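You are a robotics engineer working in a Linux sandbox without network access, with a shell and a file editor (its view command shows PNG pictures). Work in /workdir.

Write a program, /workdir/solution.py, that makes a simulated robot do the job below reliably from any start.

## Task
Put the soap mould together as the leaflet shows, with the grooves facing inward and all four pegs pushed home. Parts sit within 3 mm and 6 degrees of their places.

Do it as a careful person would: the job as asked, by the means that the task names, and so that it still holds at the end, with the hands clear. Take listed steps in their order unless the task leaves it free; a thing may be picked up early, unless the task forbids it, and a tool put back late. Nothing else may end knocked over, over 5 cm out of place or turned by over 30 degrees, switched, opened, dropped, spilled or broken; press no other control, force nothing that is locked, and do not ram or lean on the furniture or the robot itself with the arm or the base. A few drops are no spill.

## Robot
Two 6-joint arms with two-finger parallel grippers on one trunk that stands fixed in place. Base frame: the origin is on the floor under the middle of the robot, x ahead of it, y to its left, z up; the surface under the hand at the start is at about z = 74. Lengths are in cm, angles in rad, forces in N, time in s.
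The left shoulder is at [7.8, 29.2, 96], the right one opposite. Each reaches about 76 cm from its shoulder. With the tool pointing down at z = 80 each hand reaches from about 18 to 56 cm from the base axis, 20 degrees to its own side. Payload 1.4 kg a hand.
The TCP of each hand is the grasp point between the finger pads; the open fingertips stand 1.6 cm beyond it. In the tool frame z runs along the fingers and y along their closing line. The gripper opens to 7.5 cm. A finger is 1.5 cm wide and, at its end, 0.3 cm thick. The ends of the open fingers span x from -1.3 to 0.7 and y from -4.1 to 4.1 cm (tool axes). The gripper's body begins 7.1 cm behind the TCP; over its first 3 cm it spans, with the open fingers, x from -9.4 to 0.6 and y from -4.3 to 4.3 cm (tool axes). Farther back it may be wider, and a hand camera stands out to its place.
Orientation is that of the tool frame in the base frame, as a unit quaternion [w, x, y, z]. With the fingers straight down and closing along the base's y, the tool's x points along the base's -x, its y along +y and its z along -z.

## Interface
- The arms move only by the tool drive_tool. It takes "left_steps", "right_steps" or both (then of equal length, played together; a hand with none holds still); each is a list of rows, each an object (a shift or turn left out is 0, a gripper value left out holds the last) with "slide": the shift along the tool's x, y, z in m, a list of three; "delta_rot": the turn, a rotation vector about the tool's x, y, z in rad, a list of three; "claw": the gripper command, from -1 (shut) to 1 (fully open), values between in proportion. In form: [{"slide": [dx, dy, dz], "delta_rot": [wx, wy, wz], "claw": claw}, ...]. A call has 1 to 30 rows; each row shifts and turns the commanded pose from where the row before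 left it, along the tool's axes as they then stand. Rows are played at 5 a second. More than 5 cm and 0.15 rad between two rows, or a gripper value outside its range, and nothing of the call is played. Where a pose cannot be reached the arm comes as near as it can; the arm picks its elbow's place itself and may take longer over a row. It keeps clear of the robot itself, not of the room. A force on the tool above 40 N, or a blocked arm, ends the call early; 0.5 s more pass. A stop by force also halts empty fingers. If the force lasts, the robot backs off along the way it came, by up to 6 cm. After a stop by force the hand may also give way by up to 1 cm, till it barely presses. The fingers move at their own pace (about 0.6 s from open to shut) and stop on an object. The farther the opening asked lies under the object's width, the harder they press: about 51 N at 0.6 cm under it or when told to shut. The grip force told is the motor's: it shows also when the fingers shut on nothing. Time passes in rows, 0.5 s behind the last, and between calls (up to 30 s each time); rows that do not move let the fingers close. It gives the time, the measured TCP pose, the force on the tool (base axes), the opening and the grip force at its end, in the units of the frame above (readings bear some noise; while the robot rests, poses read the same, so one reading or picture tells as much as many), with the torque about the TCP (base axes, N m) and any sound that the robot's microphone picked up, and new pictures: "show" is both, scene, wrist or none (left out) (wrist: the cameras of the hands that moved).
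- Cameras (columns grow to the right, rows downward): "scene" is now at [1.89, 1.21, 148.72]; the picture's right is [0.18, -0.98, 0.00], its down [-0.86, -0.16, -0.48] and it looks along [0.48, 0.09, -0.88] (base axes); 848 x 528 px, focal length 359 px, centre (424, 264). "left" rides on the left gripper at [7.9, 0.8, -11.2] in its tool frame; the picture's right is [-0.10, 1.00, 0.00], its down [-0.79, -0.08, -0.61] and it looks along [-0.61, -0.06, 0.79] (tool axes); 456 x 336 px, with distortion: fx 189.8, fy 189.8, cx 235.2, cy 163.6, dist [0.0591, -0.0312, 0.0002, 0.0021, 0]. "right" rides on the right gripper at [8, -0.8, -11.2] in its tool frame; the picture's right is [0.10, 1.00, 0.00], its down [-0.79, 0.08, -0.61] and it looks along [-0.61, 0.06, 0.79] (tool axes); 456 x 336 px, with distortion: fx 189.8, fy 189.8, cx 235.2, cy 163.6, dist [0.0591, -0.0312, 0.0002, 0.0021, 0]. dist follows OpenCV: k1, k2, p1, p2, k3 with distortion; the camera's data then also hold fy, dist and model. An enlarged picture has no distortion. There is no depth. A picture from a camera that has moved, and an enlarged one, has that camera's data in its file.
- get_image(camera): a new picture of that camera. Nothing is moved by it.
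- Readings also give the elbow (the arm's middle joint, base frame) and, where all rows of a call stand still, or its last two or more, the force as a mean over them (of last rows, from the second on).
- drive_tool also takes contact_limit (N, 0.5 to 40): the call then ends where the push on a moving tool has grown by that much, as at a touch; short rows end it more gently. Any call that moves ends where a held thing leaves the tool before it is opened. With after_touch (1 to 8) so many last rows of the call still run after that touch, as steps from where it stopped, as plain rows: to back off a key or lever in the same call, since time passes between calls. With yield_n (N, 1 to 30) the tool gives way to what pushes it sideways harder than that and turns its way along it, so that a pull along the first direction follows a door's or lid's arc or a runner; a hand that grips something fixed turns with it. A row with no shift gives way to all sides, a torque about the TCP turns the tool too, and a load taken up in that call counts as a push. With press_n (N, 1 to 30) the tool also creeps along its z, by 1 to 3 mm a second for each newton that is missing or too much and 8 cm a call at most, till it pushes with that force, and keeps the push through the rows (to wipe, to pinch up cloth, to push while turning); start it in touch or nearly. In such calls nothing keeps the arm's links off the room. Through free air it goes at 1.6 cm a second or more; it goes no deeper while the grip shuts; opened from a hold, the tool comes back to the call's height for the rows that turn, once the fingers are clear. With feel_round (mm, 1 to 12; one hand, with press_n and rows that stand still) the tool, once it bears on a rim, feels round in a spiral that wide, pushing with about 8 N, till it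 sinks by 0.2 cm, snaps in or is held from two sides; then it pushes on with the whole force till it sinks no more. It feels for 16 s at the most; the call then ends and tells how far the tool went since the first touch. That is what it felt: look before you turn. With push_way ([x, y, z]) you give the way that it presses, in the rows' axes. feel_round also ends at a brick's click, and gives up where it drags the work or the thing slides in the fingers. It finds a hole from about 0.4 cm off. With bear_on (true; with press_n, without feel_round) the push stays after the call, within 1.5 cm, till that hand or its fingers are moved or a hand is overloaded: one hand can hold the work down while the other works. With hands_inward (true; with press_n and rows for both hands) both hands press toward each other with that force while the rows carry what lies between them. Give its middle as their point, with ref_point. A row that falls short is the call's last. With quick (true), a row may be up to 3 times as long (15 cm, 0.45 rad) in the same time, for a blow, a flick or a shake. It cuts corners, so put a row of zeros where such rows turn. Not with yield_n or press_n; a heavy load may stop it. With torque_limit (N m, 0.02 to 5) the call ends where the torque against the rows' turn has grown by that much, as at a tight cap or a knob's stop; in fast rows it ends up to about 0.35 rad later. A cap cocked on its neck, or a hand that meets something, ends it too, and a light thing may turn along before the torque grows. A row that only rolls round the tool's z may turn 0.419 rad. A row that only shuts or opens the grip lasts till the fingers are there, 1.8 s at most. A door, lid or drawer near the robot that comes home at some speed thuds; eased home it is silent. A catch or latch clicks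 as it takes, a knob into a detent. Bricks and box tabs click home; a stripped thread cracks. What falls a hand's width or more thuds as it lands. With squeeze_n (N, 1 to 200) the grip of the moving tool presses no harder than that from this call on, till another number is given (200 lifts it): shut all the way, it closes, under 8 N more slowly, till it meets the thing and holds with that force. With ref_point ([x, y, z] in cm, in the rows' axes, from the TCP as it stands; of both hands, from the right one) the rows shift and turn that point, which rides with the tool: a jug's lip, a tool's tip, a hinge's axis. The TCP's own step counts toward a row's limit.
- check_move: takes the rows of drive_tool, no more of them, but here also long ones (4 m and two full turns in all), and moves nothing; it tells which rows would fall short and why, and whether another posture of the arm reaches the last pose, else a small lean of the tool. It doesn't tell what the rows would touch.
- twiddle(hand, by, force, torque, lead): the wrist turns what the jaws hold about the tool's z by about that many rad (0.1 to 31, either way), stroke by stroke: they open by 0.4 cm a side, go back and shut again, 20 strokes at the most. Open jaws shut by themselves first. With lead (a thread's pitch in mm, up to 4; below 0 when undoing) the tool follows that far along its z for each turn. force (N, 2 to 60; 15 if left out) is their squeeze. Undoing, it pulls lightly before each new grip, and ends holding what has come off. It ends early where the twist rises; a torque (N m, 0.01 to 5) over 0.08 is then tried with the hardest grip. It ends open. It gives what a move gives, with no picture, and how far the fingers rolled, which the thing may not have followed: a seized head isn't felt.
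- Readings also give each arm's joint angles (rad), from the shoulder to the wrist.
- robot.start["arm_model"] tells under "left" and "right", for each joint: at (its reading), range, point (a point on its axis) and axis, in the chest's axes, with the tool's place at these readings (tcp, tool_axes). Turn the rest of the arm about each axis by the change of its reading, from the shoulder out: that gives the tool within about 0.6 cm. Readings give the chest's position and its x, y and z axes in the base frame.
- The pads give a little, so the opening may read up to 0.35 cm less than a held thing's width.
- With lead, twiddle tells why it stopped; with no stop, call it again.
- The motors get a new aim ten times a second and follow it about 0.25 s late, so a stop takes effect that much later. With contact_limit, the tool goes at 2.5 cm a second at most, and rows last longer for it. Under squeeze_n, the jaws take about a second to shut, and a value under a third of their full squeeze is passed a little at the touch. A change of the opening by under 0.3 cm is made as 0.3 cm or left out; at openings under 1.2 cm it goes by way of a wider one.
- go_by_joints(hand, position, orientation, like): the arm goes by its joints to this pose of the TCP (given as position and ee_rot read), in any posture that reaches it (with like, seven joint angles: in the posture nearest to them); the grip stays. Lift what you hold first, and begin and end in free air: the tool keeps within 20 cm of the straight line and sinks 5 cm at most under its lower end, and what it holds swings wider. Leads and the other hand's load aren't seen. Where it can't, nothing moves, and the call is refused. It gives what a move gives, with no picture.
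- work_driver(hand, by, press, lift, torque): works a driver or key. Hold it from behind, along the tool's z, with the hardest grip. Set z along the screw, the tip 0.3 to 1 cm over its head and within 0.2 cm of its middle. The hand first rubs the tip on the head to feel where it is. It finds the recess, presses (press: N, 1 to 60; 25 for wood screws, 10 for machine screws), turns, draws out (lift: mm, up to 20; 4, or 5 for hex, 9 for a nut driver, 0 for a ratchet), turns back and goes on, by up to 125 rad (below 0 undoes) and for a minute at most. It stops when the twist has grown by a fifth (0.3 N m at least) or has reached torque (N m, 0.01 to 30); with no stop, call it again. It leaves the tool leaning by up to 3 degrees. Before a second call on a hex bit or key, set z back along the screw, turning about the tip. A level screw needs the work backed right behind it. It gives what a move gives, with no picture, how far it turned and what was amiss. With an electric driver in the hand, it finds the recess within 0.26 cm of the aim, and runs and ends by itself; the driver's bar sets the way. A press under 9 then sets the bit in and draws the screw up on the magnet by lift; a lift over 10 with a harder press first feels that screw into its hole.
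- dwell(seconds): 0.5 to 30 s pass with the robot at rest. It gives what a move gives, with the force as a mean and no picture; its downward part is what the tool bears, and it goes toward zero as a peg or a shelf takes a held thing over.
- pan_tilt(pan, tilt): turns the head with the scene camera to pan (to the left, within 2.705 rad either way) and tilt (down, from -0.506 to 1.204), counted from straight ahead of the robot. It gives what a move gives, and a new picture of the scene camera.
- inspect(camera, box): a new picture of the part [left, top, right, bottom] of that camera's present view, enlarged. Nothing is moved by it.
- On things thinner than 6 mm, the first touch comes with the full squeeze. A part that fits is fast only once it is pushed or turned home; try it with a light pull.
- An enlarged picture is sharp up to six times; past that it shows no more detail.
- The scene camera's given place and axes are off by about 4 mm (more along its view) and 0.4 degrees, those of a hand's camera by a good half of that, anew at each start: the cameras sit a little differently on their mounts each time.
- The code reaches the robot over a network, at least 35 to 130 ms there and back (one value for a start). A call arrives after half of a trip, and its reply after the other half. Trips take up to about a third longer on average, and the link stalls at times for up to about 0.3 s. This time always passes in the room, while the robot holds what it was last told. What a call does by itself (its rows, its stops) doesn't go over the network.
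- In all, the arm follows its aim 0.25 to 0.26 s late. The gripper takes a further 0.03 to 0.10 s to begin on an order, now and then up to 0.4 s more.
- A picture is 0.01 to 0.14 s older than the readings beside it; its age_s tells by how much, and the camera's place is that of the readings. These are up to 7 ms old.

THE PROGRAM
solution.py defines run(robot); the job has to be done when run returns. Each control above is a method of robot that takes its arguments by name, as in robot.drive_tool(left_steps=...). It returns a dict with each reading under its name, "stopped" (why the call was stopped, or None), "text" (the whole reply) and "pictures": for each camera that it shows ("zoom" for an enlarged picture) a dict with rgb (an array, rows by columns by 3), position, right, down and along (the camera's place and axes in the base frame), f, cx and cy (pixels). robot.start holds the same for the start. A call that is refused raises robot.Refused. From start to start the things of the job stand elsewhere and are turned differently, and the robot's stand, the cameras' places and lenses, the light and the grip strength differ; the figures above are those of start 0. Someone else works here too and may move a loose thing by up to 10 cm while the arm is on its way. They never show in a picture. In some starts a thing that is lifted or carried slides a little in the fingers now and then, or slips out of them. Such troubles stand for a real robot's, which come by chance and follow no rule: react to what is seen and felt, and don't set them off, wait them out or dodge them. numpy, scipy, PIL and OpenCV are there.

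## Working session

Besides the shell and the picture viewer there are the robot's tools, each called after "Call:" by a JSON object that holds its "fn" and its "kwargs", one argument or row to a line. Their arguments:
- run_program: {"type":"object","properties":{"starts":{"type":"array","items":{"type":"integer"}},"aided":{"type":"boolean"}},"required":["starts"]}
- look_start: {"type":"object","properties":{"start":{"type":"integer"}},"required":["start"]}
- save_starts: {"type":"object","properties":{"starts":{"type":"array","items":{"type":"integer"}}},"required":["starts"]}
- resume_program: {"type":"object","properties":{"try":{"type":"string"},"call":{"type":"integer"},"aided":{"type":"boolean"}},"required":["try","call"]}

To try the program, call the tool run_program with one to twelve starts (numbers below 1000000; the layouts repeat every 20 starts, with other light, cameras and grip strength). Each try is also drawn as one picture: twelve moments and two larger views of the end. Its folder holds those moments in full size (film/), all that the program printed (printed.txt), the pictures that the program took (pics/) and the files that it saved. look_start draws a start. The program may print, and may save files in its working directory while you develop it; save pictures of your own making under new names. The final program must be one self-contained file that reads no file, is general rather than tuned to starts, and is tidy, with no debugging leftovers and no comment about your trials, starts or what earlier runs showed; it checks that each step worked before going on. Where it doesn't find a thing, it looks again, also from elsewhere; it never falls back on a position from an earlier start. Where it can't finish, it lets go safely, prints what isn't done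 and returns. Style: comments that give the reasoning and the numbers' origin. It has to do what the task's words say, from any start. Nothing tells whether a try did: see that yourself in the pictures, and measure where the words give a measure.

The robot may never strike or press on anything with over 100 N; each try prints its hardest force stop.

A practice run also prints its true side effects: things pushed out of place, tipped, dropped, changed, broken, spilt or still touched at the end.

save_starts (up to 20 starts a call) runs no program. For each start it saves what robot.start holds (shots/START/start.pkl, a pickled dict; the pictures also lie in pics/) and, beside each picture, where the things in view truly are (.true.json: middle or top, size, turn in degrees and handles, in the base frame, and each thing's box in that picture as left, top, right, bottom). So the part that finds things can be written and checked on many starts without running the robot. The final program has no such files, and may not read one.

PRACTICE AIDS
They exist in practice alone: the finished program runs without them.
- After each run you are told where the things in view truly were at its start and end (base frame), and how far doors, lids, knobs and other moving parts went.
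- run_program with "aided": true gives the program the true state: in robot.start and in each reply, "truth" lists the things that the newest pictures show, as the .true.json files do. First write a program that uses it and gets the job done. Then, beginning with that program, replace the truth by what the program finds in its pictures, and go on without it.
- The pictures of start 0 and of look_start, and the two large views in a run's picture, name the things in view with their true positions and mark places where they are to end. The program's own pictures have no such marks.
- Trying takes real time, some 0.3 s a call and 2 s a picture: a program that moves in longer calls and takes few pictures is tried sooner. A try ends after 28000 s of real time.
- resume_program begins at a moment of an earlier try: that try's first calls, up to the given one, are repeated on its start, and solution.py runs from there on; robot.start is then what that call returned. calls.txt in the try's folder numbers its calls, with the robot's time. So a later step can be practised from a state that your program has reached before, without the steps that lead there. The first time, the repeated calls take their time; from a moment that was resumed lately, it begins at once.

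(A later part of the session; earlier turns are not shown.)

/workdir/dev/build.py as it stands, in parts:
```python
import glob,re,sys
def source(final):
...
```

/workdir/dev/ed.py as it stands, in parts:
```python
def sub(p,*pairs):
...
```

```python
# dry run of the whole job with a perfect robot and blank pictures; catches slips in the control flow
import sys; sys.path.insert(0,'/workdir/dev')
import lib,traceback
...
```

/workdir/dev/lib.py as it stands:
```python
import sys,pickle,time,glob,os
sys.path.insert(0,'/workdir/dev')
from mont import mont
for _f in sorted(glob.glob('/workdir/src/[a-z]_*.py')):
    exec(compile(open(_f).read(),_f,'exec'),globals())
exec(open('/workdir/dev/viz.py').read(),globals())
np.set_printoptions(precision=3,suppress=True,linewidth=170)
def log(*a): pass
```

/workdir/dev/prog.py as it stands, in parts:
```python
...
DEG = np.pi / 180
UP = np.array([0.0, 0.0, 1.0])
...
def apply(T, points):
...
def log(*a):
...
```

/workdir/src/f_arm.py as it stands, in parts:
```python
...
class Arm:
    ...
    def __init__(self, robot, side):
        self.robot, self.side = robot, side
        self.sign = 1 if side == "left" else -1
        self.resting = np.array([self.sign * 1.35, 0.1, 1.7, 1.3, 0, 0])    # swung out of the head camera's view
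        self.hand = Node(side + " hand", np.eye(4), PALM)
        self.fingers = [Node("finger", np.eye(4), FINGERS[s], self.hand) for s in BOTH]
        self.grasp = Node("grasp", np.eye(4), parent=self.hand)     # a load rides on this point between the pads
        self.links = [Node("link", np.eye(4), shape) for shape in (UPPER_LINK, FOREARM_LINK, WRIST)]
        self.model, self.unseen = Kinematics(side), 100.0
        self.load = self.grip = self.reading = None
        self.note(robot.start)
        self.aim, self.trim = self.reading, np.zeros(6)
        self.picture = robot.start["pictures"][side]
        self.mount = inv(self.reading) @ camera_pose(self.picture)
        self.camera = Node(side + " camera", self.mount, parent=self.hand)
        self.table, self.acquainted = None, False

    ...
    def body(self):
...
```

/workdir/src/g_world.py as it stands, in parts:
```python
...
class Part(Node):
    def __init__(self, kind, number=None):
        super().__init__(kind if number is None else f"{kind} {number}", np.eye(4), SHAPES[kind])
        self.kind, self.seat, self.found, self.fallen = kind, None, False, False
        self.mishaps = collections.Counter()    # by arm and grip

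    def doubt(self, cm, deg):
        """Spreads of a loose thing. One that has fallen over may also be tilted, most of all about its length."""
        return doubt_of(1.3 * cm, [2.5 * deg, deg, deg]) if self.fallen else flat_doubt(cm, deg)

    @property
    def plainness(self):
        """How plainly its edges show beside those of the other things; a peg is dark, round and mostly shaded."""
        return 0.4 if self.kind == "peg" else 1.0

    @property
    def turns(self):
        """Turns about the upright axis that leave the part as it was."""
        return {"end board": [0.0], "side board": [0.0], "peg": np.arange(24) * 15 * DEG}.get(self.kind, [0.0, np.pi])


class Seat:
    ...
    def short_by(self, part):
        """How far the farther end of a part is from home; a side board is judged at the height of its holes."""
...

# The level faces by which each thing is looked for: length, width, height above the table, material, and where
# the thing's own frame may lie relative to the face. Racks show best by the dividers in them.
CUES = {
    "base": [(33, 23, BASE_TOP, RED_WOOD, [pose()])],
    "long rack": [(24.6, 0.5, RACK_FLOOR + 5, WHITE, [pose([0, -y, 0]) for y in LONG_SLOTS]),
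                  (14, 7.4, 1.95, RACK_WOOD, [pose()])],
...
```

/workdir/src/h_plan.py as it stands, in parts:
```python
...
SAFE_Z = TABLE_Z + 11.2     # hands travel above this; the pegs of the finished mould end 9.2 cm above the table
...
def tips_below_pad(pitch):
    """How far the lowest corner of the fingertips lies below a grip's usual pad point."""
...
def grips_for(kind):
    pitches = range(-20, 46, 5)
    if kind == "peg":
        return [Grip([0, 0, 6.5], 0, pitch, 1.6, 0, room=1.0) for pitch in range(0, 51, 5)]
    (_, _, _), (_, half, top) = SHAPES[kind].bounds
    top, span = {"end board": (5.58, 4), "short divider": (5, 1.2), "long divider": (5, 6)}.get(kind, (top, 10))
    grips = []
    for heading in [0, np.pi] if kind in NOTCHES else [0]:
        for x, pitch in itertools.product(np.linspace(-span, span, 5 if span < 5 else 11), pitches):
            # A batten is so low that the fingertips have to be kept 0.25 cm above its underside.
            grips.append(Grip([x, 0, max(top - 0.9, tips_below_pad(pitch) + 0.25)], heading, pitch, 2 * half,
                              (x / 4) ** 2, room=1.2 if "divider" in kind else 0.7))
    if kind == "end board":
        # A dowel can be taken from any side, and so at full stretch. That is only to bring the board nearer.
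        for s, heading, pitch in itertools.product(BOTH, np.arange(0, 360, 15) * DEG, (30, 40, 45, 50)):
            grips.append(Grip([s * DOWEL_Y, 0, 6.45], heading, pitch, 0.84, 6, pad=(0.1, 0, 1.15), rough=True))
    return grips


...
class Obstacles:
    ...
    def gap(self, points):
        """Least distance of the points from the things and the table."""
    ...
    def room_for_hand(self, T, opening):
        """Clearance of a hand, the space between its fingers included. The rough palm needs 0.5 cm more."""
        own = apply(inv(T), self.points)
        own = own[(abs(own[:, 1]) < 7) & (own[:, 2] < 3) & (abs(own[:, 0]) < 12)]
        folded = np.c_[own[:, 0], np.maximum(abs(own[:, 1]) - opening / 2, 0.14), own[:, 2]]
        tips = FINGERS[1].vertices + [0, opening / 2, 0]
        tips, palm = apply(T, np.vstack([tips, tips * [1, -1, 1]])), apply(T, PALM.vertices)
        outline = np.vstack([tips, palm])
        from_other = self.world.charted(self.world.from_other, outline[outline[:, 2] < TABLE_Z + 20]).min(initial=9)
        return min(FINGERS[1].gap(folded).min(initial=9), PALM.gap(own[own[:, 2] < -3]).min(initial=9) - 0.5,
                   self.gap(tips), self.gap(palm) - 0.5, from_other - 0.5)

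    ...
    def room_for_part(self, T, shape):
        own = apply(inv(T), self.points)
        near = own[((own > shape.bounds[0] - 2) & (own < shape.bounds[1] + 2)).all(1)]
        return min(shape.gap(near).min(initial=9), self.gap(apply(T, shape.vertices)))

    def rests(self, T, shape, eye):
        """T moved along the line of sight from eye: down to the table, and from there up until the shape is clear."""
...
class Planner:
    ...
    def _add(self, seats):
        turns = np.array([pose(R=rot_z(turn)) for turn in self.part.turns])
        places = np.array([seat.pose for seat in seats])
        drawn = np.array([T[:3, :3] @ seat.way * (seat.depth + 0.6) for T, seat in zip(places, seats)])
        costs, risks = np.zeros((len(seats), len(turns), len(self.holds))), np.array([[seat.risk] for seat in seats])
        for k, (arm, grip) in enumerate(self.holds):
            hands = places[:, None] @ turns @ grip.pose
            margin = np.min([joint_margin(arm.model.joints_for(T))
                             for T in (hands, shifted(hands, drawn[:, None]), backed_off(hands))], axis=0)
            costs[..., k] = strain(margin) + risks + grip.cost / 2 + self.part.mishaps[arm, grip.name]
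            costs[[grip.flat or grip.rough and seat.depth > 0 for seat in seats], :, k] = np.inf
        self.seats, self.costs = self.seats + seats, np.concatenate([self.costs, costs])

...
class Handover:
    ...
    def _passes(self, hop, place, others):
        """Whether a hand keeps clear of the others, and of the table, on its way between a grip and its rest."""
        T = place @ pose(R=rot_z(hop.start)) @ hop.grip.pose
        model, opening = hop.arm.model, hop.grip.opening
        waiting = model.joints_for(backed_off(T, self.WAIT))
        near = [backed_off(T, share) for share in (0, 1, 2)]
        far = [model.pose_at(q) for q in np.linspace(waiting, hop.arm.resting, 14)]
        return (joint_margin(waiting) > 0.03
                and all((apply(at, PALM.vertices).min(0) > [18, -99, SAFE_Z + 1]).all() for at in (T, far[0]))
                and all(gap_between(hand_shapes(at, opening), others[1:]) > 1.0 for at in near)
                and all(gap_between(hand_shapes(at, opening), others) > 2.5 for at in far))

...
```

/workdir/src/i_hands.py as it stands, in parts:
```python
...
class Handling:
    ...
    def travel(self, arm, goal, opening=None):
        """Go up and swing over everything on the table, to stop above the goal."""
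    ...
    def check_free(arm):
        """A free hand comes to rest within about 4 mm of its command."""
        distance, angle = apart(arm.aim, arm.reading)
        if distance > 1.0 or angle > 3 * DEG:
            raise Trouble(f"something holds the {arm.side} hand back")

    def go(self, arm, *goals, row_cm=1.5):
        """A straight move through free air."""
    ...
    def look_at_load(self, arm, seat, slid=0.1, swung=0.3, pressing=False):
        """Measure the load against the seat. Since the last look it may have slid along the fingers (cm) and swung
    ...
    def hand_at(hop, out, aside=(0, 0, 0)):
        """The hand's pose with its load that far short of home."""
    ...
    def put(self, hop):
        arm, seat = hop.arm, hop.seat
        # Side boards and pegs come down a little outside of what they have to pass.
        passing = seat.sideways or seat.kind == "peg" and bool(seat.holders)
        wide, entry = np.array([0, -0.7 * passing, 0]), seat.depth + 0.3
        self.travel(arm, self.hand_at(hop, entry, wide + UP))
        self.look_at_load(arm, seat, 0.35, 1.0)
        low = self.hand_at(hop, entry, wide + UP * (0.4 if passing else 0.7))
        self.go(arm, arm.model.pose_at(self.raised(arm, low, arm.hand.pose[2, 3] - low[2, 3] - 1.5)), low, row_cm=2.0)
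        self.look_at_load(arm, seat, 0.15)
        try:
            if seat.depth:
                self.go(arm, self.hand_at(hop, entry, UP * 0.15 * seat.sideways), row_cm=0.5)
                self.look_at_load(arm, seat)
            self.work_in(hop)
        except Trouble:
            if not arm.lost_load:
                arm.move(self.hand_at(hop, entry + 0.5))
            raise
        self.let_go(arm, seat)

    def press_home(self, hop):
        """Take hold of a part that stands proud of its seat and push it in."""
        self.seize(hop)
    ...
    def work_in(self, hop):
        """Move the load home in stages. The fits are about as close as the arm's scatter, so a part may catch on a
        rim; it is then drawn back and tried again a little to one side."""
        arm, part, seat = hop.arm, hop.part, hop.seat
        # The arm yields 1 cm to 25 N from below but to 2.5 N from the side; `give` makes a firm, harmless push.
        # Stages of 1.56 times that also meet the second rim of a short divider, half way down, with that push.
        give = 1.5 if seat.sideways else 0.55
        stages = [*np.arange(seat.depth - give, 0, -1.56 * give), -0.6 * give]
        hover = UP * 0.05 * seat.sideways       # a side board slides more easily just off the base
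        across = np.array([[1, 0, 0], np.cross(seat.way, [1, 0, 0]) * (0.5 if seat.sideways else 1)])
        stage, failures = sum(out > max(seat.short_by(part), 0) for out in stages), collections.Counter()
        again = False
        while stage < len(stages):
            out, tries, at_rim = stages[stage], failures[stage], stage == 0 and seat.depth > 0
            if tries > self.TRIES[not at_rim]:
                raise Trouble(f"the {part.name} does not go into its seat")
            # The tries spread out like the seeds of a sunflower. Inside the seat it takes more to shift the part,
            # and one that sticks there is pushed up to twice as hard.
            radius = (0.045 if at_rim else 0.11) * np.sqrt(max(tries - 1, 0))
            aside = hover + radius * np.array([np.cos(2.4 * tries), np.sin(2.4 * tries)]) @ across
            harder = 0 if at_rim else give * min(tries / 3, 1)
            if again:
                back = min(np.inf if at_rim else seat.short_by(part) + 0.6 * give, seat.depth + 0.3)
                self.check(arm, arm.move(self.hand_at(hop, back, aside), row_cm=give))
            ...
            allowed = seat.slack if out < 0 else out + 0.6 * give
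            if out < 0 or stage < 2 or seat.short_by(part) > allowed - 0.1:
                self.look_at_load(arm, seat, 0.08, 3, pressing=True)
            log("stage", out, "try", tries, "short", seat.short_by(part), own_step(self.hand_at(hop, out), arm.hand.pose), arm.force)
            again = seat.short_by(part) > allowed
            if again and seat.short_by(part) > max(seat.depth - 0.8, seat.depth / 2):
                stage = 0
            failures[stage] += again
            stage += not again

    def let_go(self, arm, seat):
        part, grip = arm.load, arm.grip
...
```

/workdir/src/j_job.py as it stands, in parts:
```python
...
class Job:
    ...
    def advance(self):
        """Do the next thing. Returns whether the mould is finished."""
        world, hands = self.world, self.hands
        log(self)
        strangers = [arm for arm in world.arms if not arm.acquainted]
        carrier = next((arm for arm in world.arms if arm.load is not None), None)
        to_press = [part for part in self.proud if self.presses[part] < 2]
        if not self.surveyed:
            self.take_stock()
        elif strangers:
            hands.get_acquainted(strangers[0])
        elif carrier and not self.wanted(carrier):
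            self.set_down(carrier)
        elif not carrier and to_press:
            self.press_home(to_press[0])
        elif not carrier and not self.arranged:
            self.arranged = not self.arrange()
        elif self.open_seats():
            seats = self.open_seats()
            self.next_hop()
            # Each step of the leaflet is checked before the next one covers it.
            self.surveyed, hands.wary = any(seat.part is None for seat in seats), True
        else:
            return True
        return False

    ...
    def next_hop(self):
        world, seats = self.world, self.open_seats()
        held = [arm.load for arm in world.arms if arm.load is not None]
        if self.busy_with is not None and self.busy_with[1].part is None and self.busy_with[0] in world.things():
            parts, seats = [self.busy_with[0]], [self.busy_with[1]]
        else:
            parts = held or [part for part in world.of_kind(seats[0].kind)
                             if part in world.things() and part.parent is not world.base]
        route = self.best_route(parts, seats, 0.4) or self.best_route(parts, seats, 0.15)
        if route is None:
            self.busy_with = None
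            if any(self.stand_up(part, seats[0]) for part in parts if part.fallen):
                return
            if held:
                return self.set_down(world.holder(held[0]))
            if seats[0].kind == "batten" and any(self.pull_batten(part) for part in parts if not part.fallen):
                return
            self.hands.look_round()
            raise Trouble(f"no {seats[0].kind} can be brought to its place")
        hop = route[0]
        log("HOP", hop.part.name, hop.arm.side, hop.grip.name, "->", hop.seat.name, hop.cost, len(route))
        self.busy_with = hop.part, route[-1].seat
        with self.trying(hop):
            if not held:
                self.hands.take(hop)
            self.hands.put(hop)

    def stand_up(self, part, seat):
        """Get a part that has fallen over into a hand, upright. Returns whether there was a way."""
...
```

Call:
{"fn": "run_program", "kwargs": {
  "starts": [0]
}}

```text
start 0: the program ran to its end; ended at 9 s after 47 calls; force stops 0; side effects: none; picture: runs/022_start0/film.png
truly, at the start (base frame, cm): soap mould base middle [40.9, 15.8, 74.9], turned -87.0 degrees; mould end board middle [46.6, -6.4, 77.6], turned -92.0 degrees; mould side board middle [47.9, 38.0, 76.5], turned -1.0 degrees; long divider middle [51.6, 46.5, 77.1], turned -7.0 degrees; top batten middle [67.5, 7.7, 74.6], turned -96.0 degrees; mould end board middle [46.2, -11.4, 77.6], turned -87.0 degrees; mould side board middle [45.5, 41.5, 76.5], turned 0.0 degrees; long divider middle [52.2, 50.7, 77.1], turned -7.0 degrees; top batten middle [47.2, 65.2, 74.6], turned -32.0 degrees; short divider middle [37.8, -21.5, 77.1], turned -73.0 degrees; mould peg middle [61.2, -20.8, 78.2], turned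 -116.0 degrees; short divider middle [38.9, -25.0, 77.1], turned -73.0 degrees; mould peg middle [59.5, -24.1, 78.2], turned -116.0 degrees; short divider middle [40.0, -28.6, 77.1], turned -73.0 degrees; mould peg middle [57.9, -27.4, 78.2], turned -116.0 degrees; short divider middle [41.1, -32.1, 77.1], turned -73.0 degrees
truly, at the end (base frame, cm): soap mould base middle [40.9, 15.8, 74.9], turned -87.0 degrees; mould end board middle [46.6, -6.4, 77.6], turned -92.0 degrees; mould side board middle [47.9, 38.0, 76.5], turned -1.0 degrees; long divider middle [51.6, 46.5, 77.1], turned -7.0 degrees; top batten middle [67.5, 7.7, 74.6], turned -96.0 degrees; mould end board middle [46.2, -11.4, 77.6], turned -87.0 degrees; mould side board middle [45.5, 41.5, 76.5], turned 0.0 degrees; long divider middle [52.2, 50.7, 77.1], turned -7.0 degrees; top batten middle [47.2, 65.2, 74.6], turned -32.0 degrees; short divider middle [37.8, -21.5, 77.1], turned -73.0 degrees; mould peg middle [61.2, -20.8, 78.2], turned -116.0 degrees; short divider middle [38.9, -25.0, 77.1], turned -73.0 degrees; mould peg middle [59.5, -24.1, 78.2], turned -116.0 degrees; short divider middle [40.0, -28.6, 77.1], turned -73.0 degrees; mould peg middle [57.9, -27.4, 78.2], turned -116.0 degrees; short divider middle [41.1, -32.1, 77.1], turned -73.0 degrees
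right hand would fall short: row 2, 3, 4, 5, 6, 7, 8, 9, 10, 11, 12, 13, 14, 15, 16, 17, 18, 19, 20, 21, 22, 23, 24, 25, 26 (row 2: the arm would meet the other arm; short by 2.9 cm and 0.0 rad; no clear posture reaches the last pose from here)
30 [30.0, 0.12, 94.86] None ['stopped', 'text', 't', "right joints allow a turn about the tool's z of", 'chest position', 'chest axes', 'head pan, tilt', 'pictures'] []
28 [28.08, 0.03, 94.85] None ['stopped', 'text', 't', "right joints allow a turn about the tool's z of", 'chest position', 'chest axes', 'head pan, tilt', 'pictures'] []
26 [26.06, 0.12, 94.86] None ['stopped', 'text', 't', "right joints allow a turn about the tool's z of", 'chest position', 'chest axes', 'head pan, tilt', 'pictures'] []
24 [24.02, 0.11, 94.9] None ['stopped', 'text', 't', "right joints allow a turn about the tool's z of", 'chest position', 'chest axes', 'head pan, tilt', 'pictures'] []
```

```bash
cd /workdir; cut -c1-175 runs/022_start0/probe.txt | sed -e 's/right hand would fall short: //' -e 's/, [0-9]*//g' | cut -c1-130
```

```text
80 25 12 x 38.0 palm [23.4  7.7 85.1] margin 0.29 row 2
80 25 4 x 28.0 palm [13.4 -0.3 85.1] margin 0.69 row 11 (row 11: the a
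80 25 -4 x 28.0 palm [13.4 -8.3 85.1] margin 0.87 row 11 (row 11: the a
80 25 -10 x 28.0 palm [ 13.4 -14.3  85.1] margin 0.67 row 11 (row 11: the a
80 25 -16 x 28.0 palm [ 13.4 -20.3  85.1] margin 0.49 row 11 (row 11: the a
80 25 -22 x 28.0 palm [ 13.4 -26.3  85.1] margin 0.36 row 11 (row 11: the a
80 25 -30 x 28.0 palm [ 13.4 -34.3  85.1] margin 0.29 row 11 (row 11: the a
84 25 12 x 38.0 palm [23.4  7.7 89.1] margin 0.24 row 2
84 25 4 x 17.0 palm [ 2.4 -0.3 89.1] margin 0.74 row 22 (row 22: the arm would meet the robot's body; short by 1.2
84 25 -4 x 17.0 palm [ 2.4 -8.3 89.1] margin 0.78 row 22 (row 22: the arm would meet the robot's body; short by 1.1
84 25 -10 x 17.0 palm [  2.4 -14.3  89.1] margin 0.55 row 22 (row 22: the arm would meet the robot's body; short by 1.1
84 25 -16 x 17.0 palm [  2.4 -20.3  89.1] margin 0.36 row 22 (row 22: the arm would meet the robot's body; short by 1.0
84 25 -22 x 20.0 palm [  5.4 -26.3  89.1] margin 0.25 row 19 (row 19: the arm would meet the robot's body; 
84 25 -30 x 25.0 palm [ 10.4 -34.3  89.1] margin 0.30 row 14 (row 14: the arm would mee
92 25 12 x 38.0 palm [23.4  7.7 97.1] margin 0.02 row 2
92 25 4 x 31.0 palm [16.4 -0.3 97.1] margin 0.53 row 8 (row
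92 25 -4 x 13.0 palm [-1.6 -8.3 97.1] margin 0.52 every row is in reach
92 25 -10 x 13.0 palm [ -1.6 -14.3  97.1] margin 0.50 every row is in reach
92 25 -16 x 13.0 palm [ -1.6 -20.3  97.1] margin 0.43 every row is in reach
92 25 -22 x 14.0 palm [ -0.6 -26.3  97.1] margin 0.35 row 25 (row 25: the arm would meet the robot's body; short by 1.0 cm and 0.0
92 25 -30 x 25.0 palm [ 10.4 -34.3  97.1] margin 0.57 row 14 (row 14: the arm would mee
104 25 12 x 38.0 palm [ 23.4   7.7 109.1] margin -0.13 row 2
104 25 4 x 38.0 palm [ 23.4  -0.3 109.1] margin -0.17 row 2 (row 2: joint 4 at its end (1 is at the shoulder); short by 0.8 cm and
104 25 -4 x 13.0 palm [ -1.6  -8.3 109.1] margin 0.04 every row is in reach
104 25 -10 x 13.0 palm [ -1.6 -14.3 109.1] margin 0.02 every row is in reach
104 25 -16 x 13.0 palm [ -1.6 -20.3 109.1] margin -0.02 row 26 (row 26: joint 4 at its end (1 is at the shoulder); short by 0.8 cm
104 25 -22 x 14.0 palm [ -0.6 -26.3 109.1] margin -0.04 row 25 (row 25: joint 4 at its end (1 is at the shoulder); short by 0.9 cm
104 25 -30 x 13.0 palm [ -1.6 -34.3 109.1] margin -0.03 row 26 (row 26: joint 4 at its end (1 is at the shoulder); short by 0.9 cm
80 0 12 x 38.0 palm [28.1  7.7 86.3] margin -0.10 row 2
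80 0 4 x 16.0 palm [ 6.1 -0.3 86.3] margin 0.70 row 23 (row 23: the arm would meet the robot's body; short by 1.1 cm 
80 0 -4 x 16.0 palm [ 6.1 -8.3 86.3] margin 0.86 row 23 (row 23: the arm would meet the robot's body; short by 1.2 cm 
80 0 -10 x 16.0 palm [  6.1 -14.3  86.3] margin 0.64 row 23 (row 23: the arm would meet the robot's body; short by 1.1 cm 
80 0 -16 x 16.0 palm [  6.1 -20.3  86.3] margin 0.46 row 23 (row 23: the arm would meet the robot's body; short by 1.1 cm 
80 0 -22 x 16.0 palm [  6.1 -26.3  86.3] margin 0.32 row 23 (row 23: the arm would meet the robot's body; short by 1.1 cm 
80 0 -30 x 21.0 palm [ 11.1 -34.3  86.3] margin 0.43 row 18 (row 18: the arm would meet the robot's bo
92 0 12 x 38.0 palm [28.1  7.7 98.3] margin -0.15 row 2
92 0 4 x 38.0 palm [28.1 -0.3 98.3] margin -0.19 row 2 (row 2:
92 0 -4 x 13.0 palm [ 3.1 -8.3 98.3] margin 0.46 every row is in reach
92 0 -10 x 13.0 palm [  3.1 -14.3  98.3] margin 0.45 every row is in reach
92 0 -16 x 13.0 palm [  3.1 -20.3  98.3] margin 0.40 every row is in reach
92 0 -22 x 13.0 palm [  3.1 -26.3  98.3] margin 0.32 every row is in reach
92 0 -30 x 19.0 palm [  9.1 -34.3  98.3] margin 0.39 row 20 (row 20: the arm would meet the robot's body; shor
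```

```bash
cd /workdir; grep -B8 -A12 "TROUBLE" runs/021_start45/log.txt | grep -v STATE | cut -c1-170 | head -16; for r in runs/021_start4*; do echo $r $(grep -c weak $r/log.txt) $(grep -c " wide " $r/log.txt) $(grep -c PRESS $r/log.txt) tries: $(awk '/HOP/{k=$3 substr($4,1,1)} /stage/ && $5>=2 {m[k]=($5>m[k]?$5:m[k])} END{for(i in m) printf "%s:%d ",i,m[i]}' $r/log.txt); done; grep -h " wide " runs/021_start4*/log.txt | cut -c1-120 | head -20
```

```text
1240 examined short divider 4 0.51 197 -0.00 [-0.01  0.02 -0.00 |-0.2 -0.0 -0.0]
1241 HOP batten 2 left at 0, heading 0, pitch 20 -> batten at (0, -5) 4.20 1
1245    move l 17 open 3.4 gap 3.39 by [32.02 7.91 -11.76] lag [ 0.27  0.12  0.58 | 0.2  0.2 -0.1] F [1, 0, 0] 
1246    look 173 l un 139 sup 0.60 0.62 low 0.55 hand [ 0.03 -0.05  0.08 |-0.0  0.1 -0.0] batten 2 [-0.00 -0.00 -0.00 |-0.0  0.0 -0.0] 0.75
1247    move l 4 gap 3.39 by [-0.34 -0.14 -8.61] lag [ 0.37  0.12  0.49 | 0.3  0.3 -0.5] F [-3, -4, 0] 
1249 missing batten 2 0.00 147 look 174
1249 TROUBLE the batten 2 is not where it was 
1253    move l 20 gap 3.39 by [-32.67 -8.35 18.97] lag [ 0.47  0.34  0.33 | 0.3  0.3 -0.4] F [0, 2, 1] 
1258 search batten 2 0.77 False [37.04 61.38 74.00] -17.25 0.00
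1262 examined end board 1 0.53 404 0.06 [-0.01 -0.02  0.03 |-0.0 -0.2 -0.0]
1262 examined end board 2 0.50 336 0.04 [-0.01  0.01  0.02 |-0.0  0.1 -0.1]
1262 examined side board 1 0.32 463 0.00 [ 0.06  0.02  0.00 | 0.4  0.0 -0.0]
1262 examined side board 2 0.45 607 0.06 [-0.08 -0.08  0.00 |-0.6 -0.0  0.0]
1262 examined peg 1 0.40 32 0.09 [ 0.01  0.00  0.08 | 0.0  0.2 -0.0]
1262 examined peg 2 0.25 45 0.19 [-0.00  0.01  0.19 |-0.2 -0.3  0.0]
1262 examined peg 3 0.42 32 0.03 [ 0.01 -0.00  0.03 | 0.0  0.3  0.0]
runs/021_start40 0 0 0 tries:
runs/021_start41 0 0 0 tries:
runs/021_start42 0 0 0 tries: peg2:3 sideb:3 endb:2
runs/021_start43 0 0 0 tries: peg2:6 endb:2
runs/021_start45 0 0 0 tries: peg1:2
runs/021_start46 3 0 0 tries: peg2:2
runs/021_start47 0 0 0 tries:
runs/021_start49 2 0 0 tries: shortd:2
```

```bash
cd /workdir; cat > dev/lags.py <<'E'
# long free moves whose lag is large
import sys,re,numpy as np
for r in sys.argv[1:]:
    out=[]
    for l in open(r+'/log.txt'):
        m=re.match(r'\s*(\d+)\s+move (\w) (\d+).*lag \[(.*?)\|',l)
        if m and int(m[3])>10 and 'stopped' not in l:
            v=np.array(m[4].split(),float); out.append((int(m[1]),m[2],v))
    big=[(t,a,v.tolist()) for t,a,v in out if np.linalg.norm(v)>0.55]
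    print(r,len(out),len(big),big[:3])
E
python dev/lags.py runs/021_start4*
```

```text
runs/021_start40 57 0 []
runs/021_start41 45 0 []
runs/021_start42 64 5 [(280, 'r', [0.0, 0.54, 0.38]), (565, 'l', [-0.32, -0.46, -0.1]), (648, 'l', [-0.15, 0.6, -0.28])]
runs/021_start43 39 4 [(1034, 'r', [0.07, -0.04, 1.42]), (1043, 'r', [-0.15, -0.04, 1.33]), (1048, 'r', [-0.19, 0.02, 1.39])]
runs/021_start45 52 4 [(815, 'l', [0.5, 0.22, 0.37]), (1006, 'l', [0.35, 0.34, 0.33]), (1245, 'l', [0.27, 0.12, 0.58])]
runs/021_start46 53 0 []
runs/021_start47 46 0 []
runs/021_start49 55 0 []
```

```bash
cd /workdir; cat > tmp/e1.py <<'E'
import sys; sys.path.insert(0,'/workdir/dev')
from ed import sub
sub('src/h_plan.py',
'''        return [Grip([0, 0, 6.5], 0, pitch, 1.6, 0, room=1.0) for pitch in range(0, 51, 5)]
''','''        # When a peg is home, the side board's top is at 5.0 of its height; the fingertips stay 0.55 cm above that.
        return [Grip([0, 0, 5.55 + tips_below_pad(pitch)], 0, pitch, 1.6, 0, room=1.0) for pitch in range(0, 51, 5)]
''',
'''above the table


class Grip''','''above the table
TRUNK_X = 14.5              # check_move shows that the robot holds a low hand back 1 cm nearer than this


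class Grip''',
'''                   self.gap(tips), self.gap(palm) - 0.5, from_other - 0.5)''',
'''                   self.gap(tips), self.gap(palm) - 0.5, from_other - 0.5, palm[:, 0].min() - TRUNK_X)''',
'''self.gap(apply(T, shape.vertices)))

    def rests''','''self.gap(apply(T, shape.points)))

    def rests''',
'''        drawn = np.array([T[:3, :3] @ seat.way * (seat.depth + 0.6) for T, seat in zip(places, seats)])
''','''        drawn = np.array([T[:3, :3] @ seat.approach for T, seat in zip(places, seats)]) * 1.1
''',
'''min(0) > [18, -99, SAFE_Z + 1])''','''min(0) > [TRUNK_X + 3, -99, SAFE_Z + 1])''')
sub('src/g_world.py','''    @property
    def slack(self):''','''    @property
    def approach(self):
        """Where a part comes down to before it enters. Side boards and pegs keep wide of what they have to pass."""
        passing = self.sideways or self.kind == "peg" and bool(self.holders)
        return self.way * (self.depth + 0.3) + ([0, -0.7, 0.4] if passing else [0, 0, 0.7])

    @property
    def slack(self):''')
sub('src/i_hands.py','''        arm, seat = hop.arm, hop.seat
        # Side boards and pegs come down a little outside of what they have to pass.
        passing = seat.sideways or seat.kind == "peg" and bool(seat.holders)
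        wide, entry = np.array([0, -0.7 * passing, 0]), seat.depth + 0.3
        self.travel(arm, self.hand_at(hop, entry, wide + UP))
        self.look_at_load(arm, seat, 0.35, 1.0)
        low = self.hand_at(hop, entry, wide + UP * (0.4 if passing else 0.7))
''','''        """Bring the load into the hop's seat and let go. Returns whether it is right home."""
        arm, seat, entry = hop.arm, hop.seat, hop.seat.depth + 0.3
        self.travel(arm, self.hand_at(hop, 0, seat.approach))
        self.look_at_load(arm, seat, 0.35, 1.0)
        low = self.hand_at(hop, 0, seat.approach)
''','''                self.look_at_load(arm, seat)
            self.work_in(hop)
''','''                self.look_at_load(arm, seat)
            home = self.work_in(hop)
''','''            raise
        self.let_go(arm, seat)
''','''            raise
        self.let_go(arm, seat)
        return home
''',
'''it is then drawn back and tried again a little to one side."""''','''it is then drawn back and tried again a little to one side. Returns whether it is right home."""''',
'''            if tries > self.TRIES[not at_rim]:
''','''            if tries > self.TRIES[not at_rim] / (1 + (out < 0)) and seat.short_by(part) < min(seat.depth / 2, 0.9):
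                # So near home the part stays put, and a fresh grip may do what this one cannot.
                return False
            if tries > self.TRIES[not at_rim]:
''',
'''            stage += not again
''','''            stage += not again
        return True
''',
'''        if distance > 1.0 or angle > 3 * DEG:
''','''        if distance > 1.0 or angle > 3 * DEG:
            # The robot cuts a command short, without saying so, where the arm would meet its body.
            arm.start_afresh()
''')
sub('src/f_arm.py','''                self.aim, self.trim = self.reading, np.zeros(6)
                return stopped
        return None
''','''                self.start_afresh()
                return stopped
        return None

    def start_afresh(self):
        self.aim, self.trim = self.reading, np.zeros(6)
''','''        self.aim, self.trim = self.reading, np.zeros(6)
        self.picture''','''        self.start_afresh()
        self.picture''')
sub('src/j_job.py','''            self.hands.put(hop)

''','''            home = self.hands.put(hop)
        if not home and hop.seat.parent is world.base:
            self.press_home(hop.part)

''',
'''            self.surveyed, hands.wary = any(seat.part is None for seat in seats), True
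''','''            self.surveyed &= any(seat.part is None for seat in seats)
            hands.wary = True
''')
E
python tmp/e1.py; cd dev; (python ghost.py 3 2>&1 | grep -E "peg|Tr|Err|Not" | cut -c1-150) & (python ghost.py 2 2>&1 | grep -E "side|Tr|Err|Not" | cut -c1-150); wait; cat ghost.py | head -60
```

```text
HOP side board 1 left at 2, heading 0, pitch 35 -> side board at (0, -8) 6.9 1
HOP side board 2 left at -2, heading 0, pitch -10 -> side board at (0, 8) 6.3 1
HOP peg 4 left at 0, heading 0, pitch 50 -> peg at (13, -9) 7.2 1
HOP peg 1 right at 0, heading 0, pitch 50 -> peg at (13, 9) 6.6 1
HOP peg 2 right at 0, heading 0, pitch 25 -> peg at (-13, -9) 4.4 1
HOP peg 3 right at 0, heading 0, pitch 25 -> peg at (-13, 9) 4.4 1
# dry run of the whole job with a perfect robot and blank pictures; catches slips in the control flow
import sys; sys.path.insert(0,'/workdir/dev')
import lib,traceback
from fake import *
lib._tb=traceback
def say(*a):
    if isinstance(a[0],str) and a[0].split()[0] in('HOP','HANDOVER','TROUBLE','SET','PRESS','PULL'): print(*[f'{x:.1f}' if isinstance(x,float) else x for x in a],flush=True)
lib.log=say
class Ghost(Fake):
    Refused=KeyError; blank=False; width={'left':0,'right':0}
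    def __init__(s,k):
        super().__init__(k); s.r={k:v for k,v in s.start.items() if k!='pictures'}; s.r['stopped']=None
    def drive_tool(s,left_steps=None,right_steps=None,**k):
        side='left' if left_steps else 'right'; w,x,y,z=s.r[side+'_ee_rot']; T=pose(s.r[side+'_position'],Rotation.from_quat([x,y,z,w]).as_matrix())
        rows=left_steps or right_steps; assert len(rows)<=30
        for row in rows:
            assert np.linalg.norm(row['slide'])<=0.05 and np.linalg.norm(row['delta_rot'])<=0.15
            T=T@stepped(np.r_[np.array(row['slide'])*100,row['delta_rot']])
            if joint_margin(joints_for(side,T),0.0)<-0.011: print('  out of reach',side,joints_for(side,T))
            if 'claw' in row: s.r[side+'_finger_gap']=max((row['claw']+1)/2*7.5,s.width[side]-0.05)
        x,y,z,w=Rotation.from_matrix(T[:3,:3]).as_quat(); s.r[side+'_ee_rot']=[w,x,y,z]; s.r[side+'_position']=T[:3,3]; return dict(s.r)
    def inspect(s,camera,box):
        if not s.blank: return super().inspect(camera,box)
        arm=next((a for a in s.J.world.arms if a.side==camera),None); T=s.J.world.head.pose if arm is None else arm.reading@arm.mount
        return {'pictures':{'zoom':dict(rgb=np.full((84,114,3),100,np.uint8),f=45,cx=57,cy=42,position=T[:3,3],right=T[:3,0],down=T[:3,1],along=T[:3,2])}}
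Fit._round=(lambda f: lambda s,*a: None if G.blank else f(s,*a))(Fit._round)
Fit.support=(lambda f: lambda s,*a,**k: (0.6,100) if G.blank else f(s,*a,**k))(Fit.support)
def seize(s,hop,f=Handling.seize): G.width[hop.arm.side]=hop.grip.width; f(s,hop)
Handling.seize=seize
for k in map(int,sys.argv[1].split(',')):
    G=Ghost(k); G.J=J=Job(G); J.take_stock(); G.blank=True; W=J.world; W.survey=lambda:None; print('== layout',k)
    for a in sys.argv[2:]:
        name,x,y,yaw,roll=a.split(','); p=next(p for p in W.parts if p.name==name); W.lose(p); p.found=p.fallen=True
        p.pose=Obstacles(W,[p]).rested(pose([float(x),float(y),80],rot_z(float(yaw)*DEG)@(rot_y if p.kind=='peg' else rot_x)(float(roll)*DEG)),p.shape,np.array([float(x),float(y),1e4]))
    J.run()
```

```bash
cd /workdir; sed -i 's/Obstacles(W,\[p\]).rested(\(.*\))$/Obstacles(W,[p]).rests(\1)[1]/' dev/ghost.py; cat > dev/drops.json <<'E'
{"50":{"stop":"peg","drops":[["side board",1,3,25,[0,0]]]},
 "51":{"stop":"peg","drops":[["side board",1,3,-25,[0,0]]]},
 "52":{"stop":"peg","drops":[["side board",2,3,25,[0,0]]]},
 "53":{"stop":"side board","drops":[["end board",1,3,30,[0,0]]]},
 "54":{"stop":"side board","drops":[["end board",2,3,-30,[0,0]]]},
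 "55":{"stop":"peg","drops":[["side board",2,3,-25,[0,0]]]}}
E
cd dev; python ghost.py 10 "side board 1,45,36,0,90" 2>&1 | head -8 | cut -c1-150; cd ..; python dev/build.py
```

```text
== layout 10
PULL base left 15.0 2.5
PULL batten 2 left 6 25.0 roll 0 5.0 5.3
HOP end board 2 right at 0, heading 180, pitch 10 -> a free place at (33, 9) 8.0 2
HOP end board 2 left at 0, heading 0, pitch 10 -> end board at (13, 0) 4.0 1
HOP end board 1 right at 0, heading 180, pitch 20 -> end board at (-13, 0) 4.2 1
HANDOVER side board 1 0.3 left flat at -4, heading 180, pitch 15 -> at 0, heading 180, pitch 0 0.0 0.6 [47.  0. 92.] -15.0 45.0
HOP side board 1 right at 0, heading 180, pitch 0 -> a free place at (30, -24) 10.1 2
```

Call:
{"fn": "run_program", "kwargs": {
  "starts": [50,51,52,53,54,55]
}}

```text
start 50: the program ran to its end; ended at 301 s after 280 calls; force stops 0; side effects: none; picture: runs/023_start50/film.png
truly, at the start (base frame, cm): soap mould base middle [40.2, 10.8, 74.9], turned -92.0 degrees; mould end board middle [54.8, -11.1, 77.6], turned -87.0 degrees; mould side board middle [42.5, 33.2, 76.5], turned 1.0 degrees; long divider middle [49.3, 45.4, 77.1], turned 3.0 degrees; top batten middle [59.1, 12.3, 74.6], turned -91.0 degrees; mould end board middle [41.4, -16.8, 77.6], turned -90.0 degrees; mould side board middle [44.3, 39.2, 76.5], turned 0.0 degrees; long divider middle [49.1, 49.6, 77.1], turned 3.0 degrees; top batten middle [55.2, 61.8, 74.6], turned -173.0 degrees; short divider middle [42.5, -23.4, 77.1], turned -88.0 degrees; mould peg middle [61.2, -16.8, 78.2], turned -71.0 degrees; short divider middle [42.6, -27.1, 77.1], turned -88.0 degrees; mould peg middle [62.4, -20.3, 78.2], turned -71.0 degrees; short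 divider middle [42.7, -30.8, 77.1], turned -88.0 degrees; mould peg middle [63.6, -23.8, 78.2], turned -71.0 degrees; short divider middle [42.8, -34.5, 77.1], turned -88.0 degrees
truly, at the end (base frame, cm): soap mould base middle [39.2, 10.8, 74.9], turned -92.0 degrees; mould end board middle [38.8, -2.1, 78.8], turned -92.0 degrees; mould side board middle [31.0, 11.1, 78.3], turned 88.0 degrees; long divider middle [49.3, 45.4, 77.1], turned 3.0 degrees; top batten middle [55.0, 12.3, 74.6], turned -87.0 degrees; mould end board middle [39.5, 23.7, 78.8], turned 88.0 degrees; mould side board middle [47.2, 10.6, 78.3], turned -92.0 degrees; long divider middle [49.1, 49.6, 77.1], turned 3.0 degrees; top batten middle [55.2, 61.8, 74.6], turned -173.0 degrees; short divider middle [42.5, -23.4, 77.1], turned -88.0 degrees; mould peg middle [61.2, -16.8, 78.2], turned -71.0 degrees; short divider middle [42.6, -27.1, 77.1], turned -88.0 degrees; mould peg middle [62.4, -20.3, 78.2], turned -71.0 degrees; short divider middle [42.7, -30.8, 77.1], turned -88.0 degrees; mould peg middle [63.6, -23.8, 78.2], turned -71.0 degrees; short divider middle [42.8, -34.5, 77.1], turned -88.0 degrees
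Trouble: the side board 2 is no longer in the left hand
stopped on purpose

start 51: the program ran to its end; ended at 319 s after 339 calls; force stops 0; side effects: none; picture: runs/023_start51/film.png
truly, at the start (base frame, cm): soap mould base middle [48.1, 24.7, 74.9], turned -92.0 degrees; mould end board middle [70.6, 17.1, 77.6], turned 175.0 degrees; mould side board middle [51.8, 47.1, 76.5], turned -175.0 degrees; long divider middle [44.9, 57.8, 77.1], turned -1.0 degrees; top batten middle [64.9, 13.0, 74.6], turned 94.0 degrees; mould end board middle [45.8, 1.9, 77.6], turned -98.0 degrees; mould side board middle [50.1, 52.5, 76.5], turned 1.0 degrees; long divider middle [45.0, 62.0, 77.1], turned -1.0 degrees; top batten middle [49.0, 74.1, 74.6], turned -23.0 degrees; short divider middle [44.6, -10.3, 77.1], turned -103.0 degrees; mould peg middle [60.5, -5.2, 78.2], turned -102.0 degrees; short divider middle [43.7, -13.9, 77.1], turned -103.0 degrees; mould peg middle [59.7, -8.8, 78.2], turned -102.0 degrees; short divider middle [42.9, -17.5, 77.1], turned -103.0 degrees; mould peg middle [58.9, -12.5, 78.2], turned -102.0 degrees; short divider middle [42.0, -21.1, 77.1], turned -103.0 degrees
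truly, at the end (base frame, cm): soap mould base middle [43.6, 25.2, 74.9], turned -93.0 degrees; mould end board middle [43.1, 12.3, 78.8], turned -93.0 degrees; mould side board middle [35.5, 25.6, 78.3], turned 87.0 degrees; long divider middle [44.9, 57.8, 77.1], turned -1.0 degrees; top batten middle [61.9, 12.7, 74.6], turned 104.0 degrees; mould end board middle [44.3, 38.1, 78.8], turned 87.0 degrees; mould side board middle [51.8, 24.8, 78.3], turned -93.0 degrees; long divider middle [45.0, 62.0, 77.1], turned -1.0 degrees; top batten middle [46.9, 68.4, 74.6], turned -6.0 degrees; short divider middle [44.6, -10.3, 77.1], turned -103.0 degrees; mould peg middle [60.5, -5.2, 78.2], turned -102.0 degrees; short divider middle [43.7, -13.9, 77.1], turned -103.0 degrees; mould peg middle [59.7, -8.8, 78.2], turned -102.0 degrees; short divider middle [42.9, -17.5, 77.1], turned -103.0 degrees; mould peg middle [58.9, -12.5, 78.2], turned -102.0 degrees; short divider middle [42.0, -21.1, 77.1], turned -103.0 degrees
Trouble: the side board 1 is no longer in the left hand
stopped on purpose

start 52: the program ran to its end; ended at 243 s after 246 calls; force stops 0; side effects: none; picture: runs/023_start52/film.png
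truly, at the start (base frame, cm): soap mould base middle [45.5, 6.9, 74.9], turned -87.0 degrees; mould end board middle [56.8, -16.6, 77.6], turned 94.0 degrees; mould side board middle [48.2, 27.2, 76.5], turned 179.0 degrees; long divider middle [45.1, 36.2, 77.1], turned 6.0 degrees; top batten middle [64.0, 8.1, 74.6], turned -77.0 degrees; mould end board middle [50.0, -20.9, 77.6], turned -90.0 degrees; mould side board middle [51.0, 31.1, 76.5], turned 0.0 degrees; long divider middle [44.7, 40.4, 77.1], turned 6.0 degrees; top batten middle [49.2, 57.6, 74.6], turned -141.0 degrees; short divider middle [45.1, -31.5, 77.1], turned -123.0 degrees; mould peg middle [68.2, -23.7, 78.2], turned -105.0 degrees; short divider middle [43.1, -34.6, 77.1], turned -123.0 degrees; mould peg middle [67.3, -27.3, 78.2], turned -105.0 degrees; short divider middle [41.1, -37.7, 77.1], turned -123.0 degrees; mould peg middle [66.3, -30.8, 78.2], turned -105.0 degrees; short divider middle [39.1, -40.8, 77.1], turned -123.0 degrees
truly, at the end (base frame, cm): soap mould base middle [42.6, 6.4, 74.9], turned -87.0 degrees; mould end board middle [41.9, 19.3, 78.8], turned 93.0 degrees; mould side board middle [34.5, 5.9, 78.3], turned 93.0 degrees; long divider middle [45.1, 36.2, 77.1], turned 6.0 degrees; top batten middle [64.0, 8.1, 74.6], turned -77.0 degrees; mould end board middle [43.4, -6.5, 78.8], turned -87.0 degrees; mould side board middle [50.7, 6.8, 78.3], turned -87.0 degrees; long divider middle [44.7, 40.4, 77.1], turned 6.0 degrees; top batten middle [49.2, 57.6, 74.6], turned -141.0 degrees; short divider middle [45.1, -31.5, 77.1], turned -123.0 degrees; mould peg middle [68.2, -23.7, 78.2], turned -105.0 degrees; short divider middle [43.1, -34.6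, 77.1], turned -123.0 degrees; mould peg middle [67.3, -27.3, 78.2], turned -105.0 degrees; short divider middle [41.1, -37.7, 77.1], turned -123.0 degrees; mould peg middle [66.3, -30.8, 78.2], turned -105.0 degrees; short divider middle [39.1, -40.8, 77.1], turned -123.0 degrees
Trouble: the side board 2 is no longer in the left hand
stopped on purpose

start 53: the program ran to its end; ended at 222 s after 200 calls; force stops 0; side effects: none; picture: runs/023_start53/film.png
truly, at the start (base frame, cm): soap mould base middle [40.5, 22.0, 74.9], turned 87.0 degrees; mould end board middle [53.6, 0.3, 77.6], turned -81.0 degrees; mould side board middle [48.2, 42.0, 76.5], turned 3.0 degrees; long divider middle [43.2, 53.8, 77.1], turned -1.0 degrees; top batten middle [62.2, 20.2, 74.6], turned -85.0 degrees; mould end board middle [37.8, -6.6, 77.6], turned -97.0 degrees; mould side board middle [45.8, 47.6, 76.5], turned -5.0 degrees; long divider middle [43.3, 58.0, 77.1], turned -1.0 degrees; top batten middle [54.3, 67.8, 74.6], turned 172.0 degrees; short divider middle [38.3, -15.4, 77.1], turned -93.0 degrees; mould peg middle [58.9, -7.1, 78.2], turned -121.0 degrees; short divider middle [38.1, -19.1, 77.1], turned -93.0 degrees; mould peg middle [57.0, -10.3, 78.2], turned -121.0 degrees; short divider middle [37.9, -22.8, 77.1], turned -93.0 degrees; mould peg middle [55.1, -13.5, 78.2], turned -121.0 degrees; short divider middle [37.8, -26.5, 77.1], turned -93.0 degrees
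truly, at the end (base frame, cm): soap mould base middle [38.3, 22.1, 74.9], turned 88.0 degrees; mould end board middle [37.8, 9.2, 78.8], turned -92.0 degrees; mould side board middle [48.2, 42.0, 76.5], turned 3.0 degrees; long divider middle [43.2, 53.8, 77.1], turned -1.0 degrees; top batten middle [53.2, 19.1, 74.6], turned -84.0 degrees; mould end board middle [38.9, 35.0, 78.8], turned 87.0 degrees; mould side board middle [45.8, 47.6, 76.5], turned -5.0 degrees; long divider middle [43.3, 58.0, 77.1], turned -1.0 degrees; top batten middle [54.3, 67.8, 74.6], turned 172.0 degrees; short divider middle [38.3, -15.4, 77.1], turned -93.0 degrees; mould peg middle [58.9, -7.1, 78.2], turned -121.0 degrees; short divider middle [38.1, -19.1, 77.1], turned -93.0 degrees; mould peg middle [57.0, -10.3, 78.2], turned -121.0 degrees; short divider middle [37.9, -22.8, 77.1], turned -93.0 degrees; mould peg middle [55.1, -13.5, 78.2], turned -121.0 degrees; short divider middle [37.8, -26.5, 77.1], turned -93.0 degrees
Trouble: the end board 1 is no longer in the left hand
Trouble: something holds the left hand back
stopped on purpose

start 54: the program ran to its end; ended at 616 s after 370 calls; force stops 0; side effects: none; picture: runs/023_start54/film.png
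truly, at the start (base frame, cm): soap mould base middle [43.6, 20.7, 74.9], turned -101.0 degrees; mould end board middle [62.1, -10.2, 77.6], turned 13.0 degrees; mould side board middle [46.4, 42.3, 76.5], turned 0.0 degrees; long divider middle [46.6, 52.6, 77.1], turned 9.0 degrees; top batten middle [63.9, 24.3, 74.6], turned -100.0 degrees; mould end board middle [40.2, -4.4, 77.6], turned -92.0 degrees; mould side board middle [47.7, 46.9, 76.5], turned 0.0 degrees; long divider middle [45.9, 56.7, 77.1], turned 9.0 degrees; top batten middle [50.4, 69.1, 74.6], turned -24.0 degrees; short divider middle [35.1, -12.3, 77.1], turned -77.0 degrees; mould peg middle [52.4, -16.5, 78.2], turned -76.0 degrees; short divider middle [35.9, -15.9, 77.1], turned -77.0 degrees; mould peg middle [53.3, -20.1, 78.2], turned -76.0 degrees; short divider middle [36.8, -19.5, 77.1], turned -77.0 degrees; mould peg middle [54.2, -23.7, 78.2], turned -76.0 degrees; short divider middle [37.6, -23.1, 77.1], turned -77.0 degrees
truly, at the end (base frame, cm): soap mould base middle [40.0, 21.5, 74.9], turned -101.0 degrees; mould end board middle [37.5, 8.8, 78.8], turned -101.0 degrees; mould side board middle [46.4, 42.3, 76.5], turned 0.0 degrees; long divider middle [46.6, 52.6, 77.1], turned 9.0 degrees; top batten middle [54.5, 25.9, 74.6], turned -100.0 degrees; mould end board middle [12.0, 13.9, 5.5], turned -135.0 degrees; mould side board middle [47.7, 46.9, 76.5], turned 0.0 degrees; long divider middle [45.9, 56.7, 77.1], turned 9.0 degrees; top batten middle [48.2, 61.8, 74.6], turned -6.0 degrees; short divider middle [35.1, -12.3, 77.1], turned -77.0 degrees; mould peg middle [52.4, -16.5, 78.2], turned -76.0 degrees; short divider middle [35.9, -15.9, 77.1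], turned -77.0 degrees; mould peg middle [53.3, -20.1, 78.2], turned -76.0 degrees; short divider middle [36.8, -19.5, 77.1], turned -77.0 degrees; mould peg middle [54.2, -23.7, 78.2], turned -76.0 degrees; short divider middle [37.6, -23.1, 77.1], turned -77.0 degrees
Trouble: the end board 1 is no longer in the left hand
Trouble: no end board can be brought to its place
Trouble: no end board can be brought to its place
Trouble: no end board can be brought to its place
Trouble: no end board can be brought to its place
Trouble: no end board can be brought to its place
Not done: end board at (13, 0), side board at (0, -8), side board at (0, 8), peg at (-13, -9), peg at (-13, 9), peg at (13, -9), peg at (13, 9), long divider at (0, -3), long divider at (0, 3), short divider at (-7, 0), short divider at (-2, 0), short divider at (2, 0), short divider at (7, 0), batten at (0, -5), batten at (0, 5)

start 55: the program ran to its end; ended at 206 s after 217 calls; force stops 0; side effects: none; picture: runs/023_start55/film.png
truly, at the start (base frame, cm): soap mould base middle [37.6, 24.3, 74.9], turned -91.0 degrees; mould end board middle [40.3, 2.0, 77.6], turned -106.0 degrees; mould side board middle [44.0, 43.3, 76.5], turned 0.0 degrees; long divider middle [42.1, 53.3, 77.1], turned -7.0 degrees; top batten middle [57.0, 16.2, 74.6], turned -83.0 degrees; mould end board middle [44.9, -6.1, 77.6], turned 98.0 degrees; mould side board middle [43.1, 47.6, 76.5], turned -3.0 degrees; long divider middle [42.6, 57.5, 77.1], turned -7.0 degrees; top batten middle [48.4, 69.8, 74.6], turned 178.0 degrees; short divider middle [33.2, -15.6, 77.1], turned -109.0 degrees; mould peg middle [49.6, -13.3, 78.2], turned -60.0 degrees; short divider middle [32.0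, -19.1, 77.1], turned -109.0 degrees; mould peg middle [51.4, -16.5, 78.2], turned -60.0 degrees; short divider middle [30.8, -22.6, 77.1], turned -109.0 degrees; mould peg middle [53.3, -19.7, 78.2], turned -60.0 degrees; short divider middle [29.7, -26.1, 77.1], turned -109.0 degrees
truly, at the end (base frame, cm): soap mould base middle [37.6, 24.3, 74.9], turned -91.0 degrees; mould end board middle [37.3, 11.4, 78.8], turned -91.0 degrees; mould side board middle [45.7, 24.2, 78.3], turned -91.0 degrees; long divider middle [42.1, 53.3, 77.1], turned -7.0 degrees; top batten middle [57.0, 16.2, 74.6], turned -83.0 degrees; mould end board middle [37.7, 37.2, 78.8], turned 89.0 degrees; mould side board middle [29.4, 24.5, 78.3], turned 89.0 degrees; long divider middle [42.6, 57.5, 77.1], turned -7.0 degrees; top batten middle [48.4, 69.8, 74.6], turned 178.0 degrees; short divider middle [33.2, -15.6, 77.1], turned -109.0 degrees; mould peg middle [49.6, -13.3, 78.2], turned -60.0 degrees; short divider middle [32.0, -19.1, 77.1], turned -109.0 degrees; mould peg middle [51.4, -16.5, 78.2], turned -60.0 degrees; short divider middle [30.8, -22.6, 77.1], turned -109.0 degrees; mould peg middle [53.3, -19.7, 78.2], turned -60.0 degrees; short divider middle [29.7, -26.1, 77.1], turned -109.0 degrees
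Trouble: the side board 2 is no longer in the left hand
stopped on purpose
```

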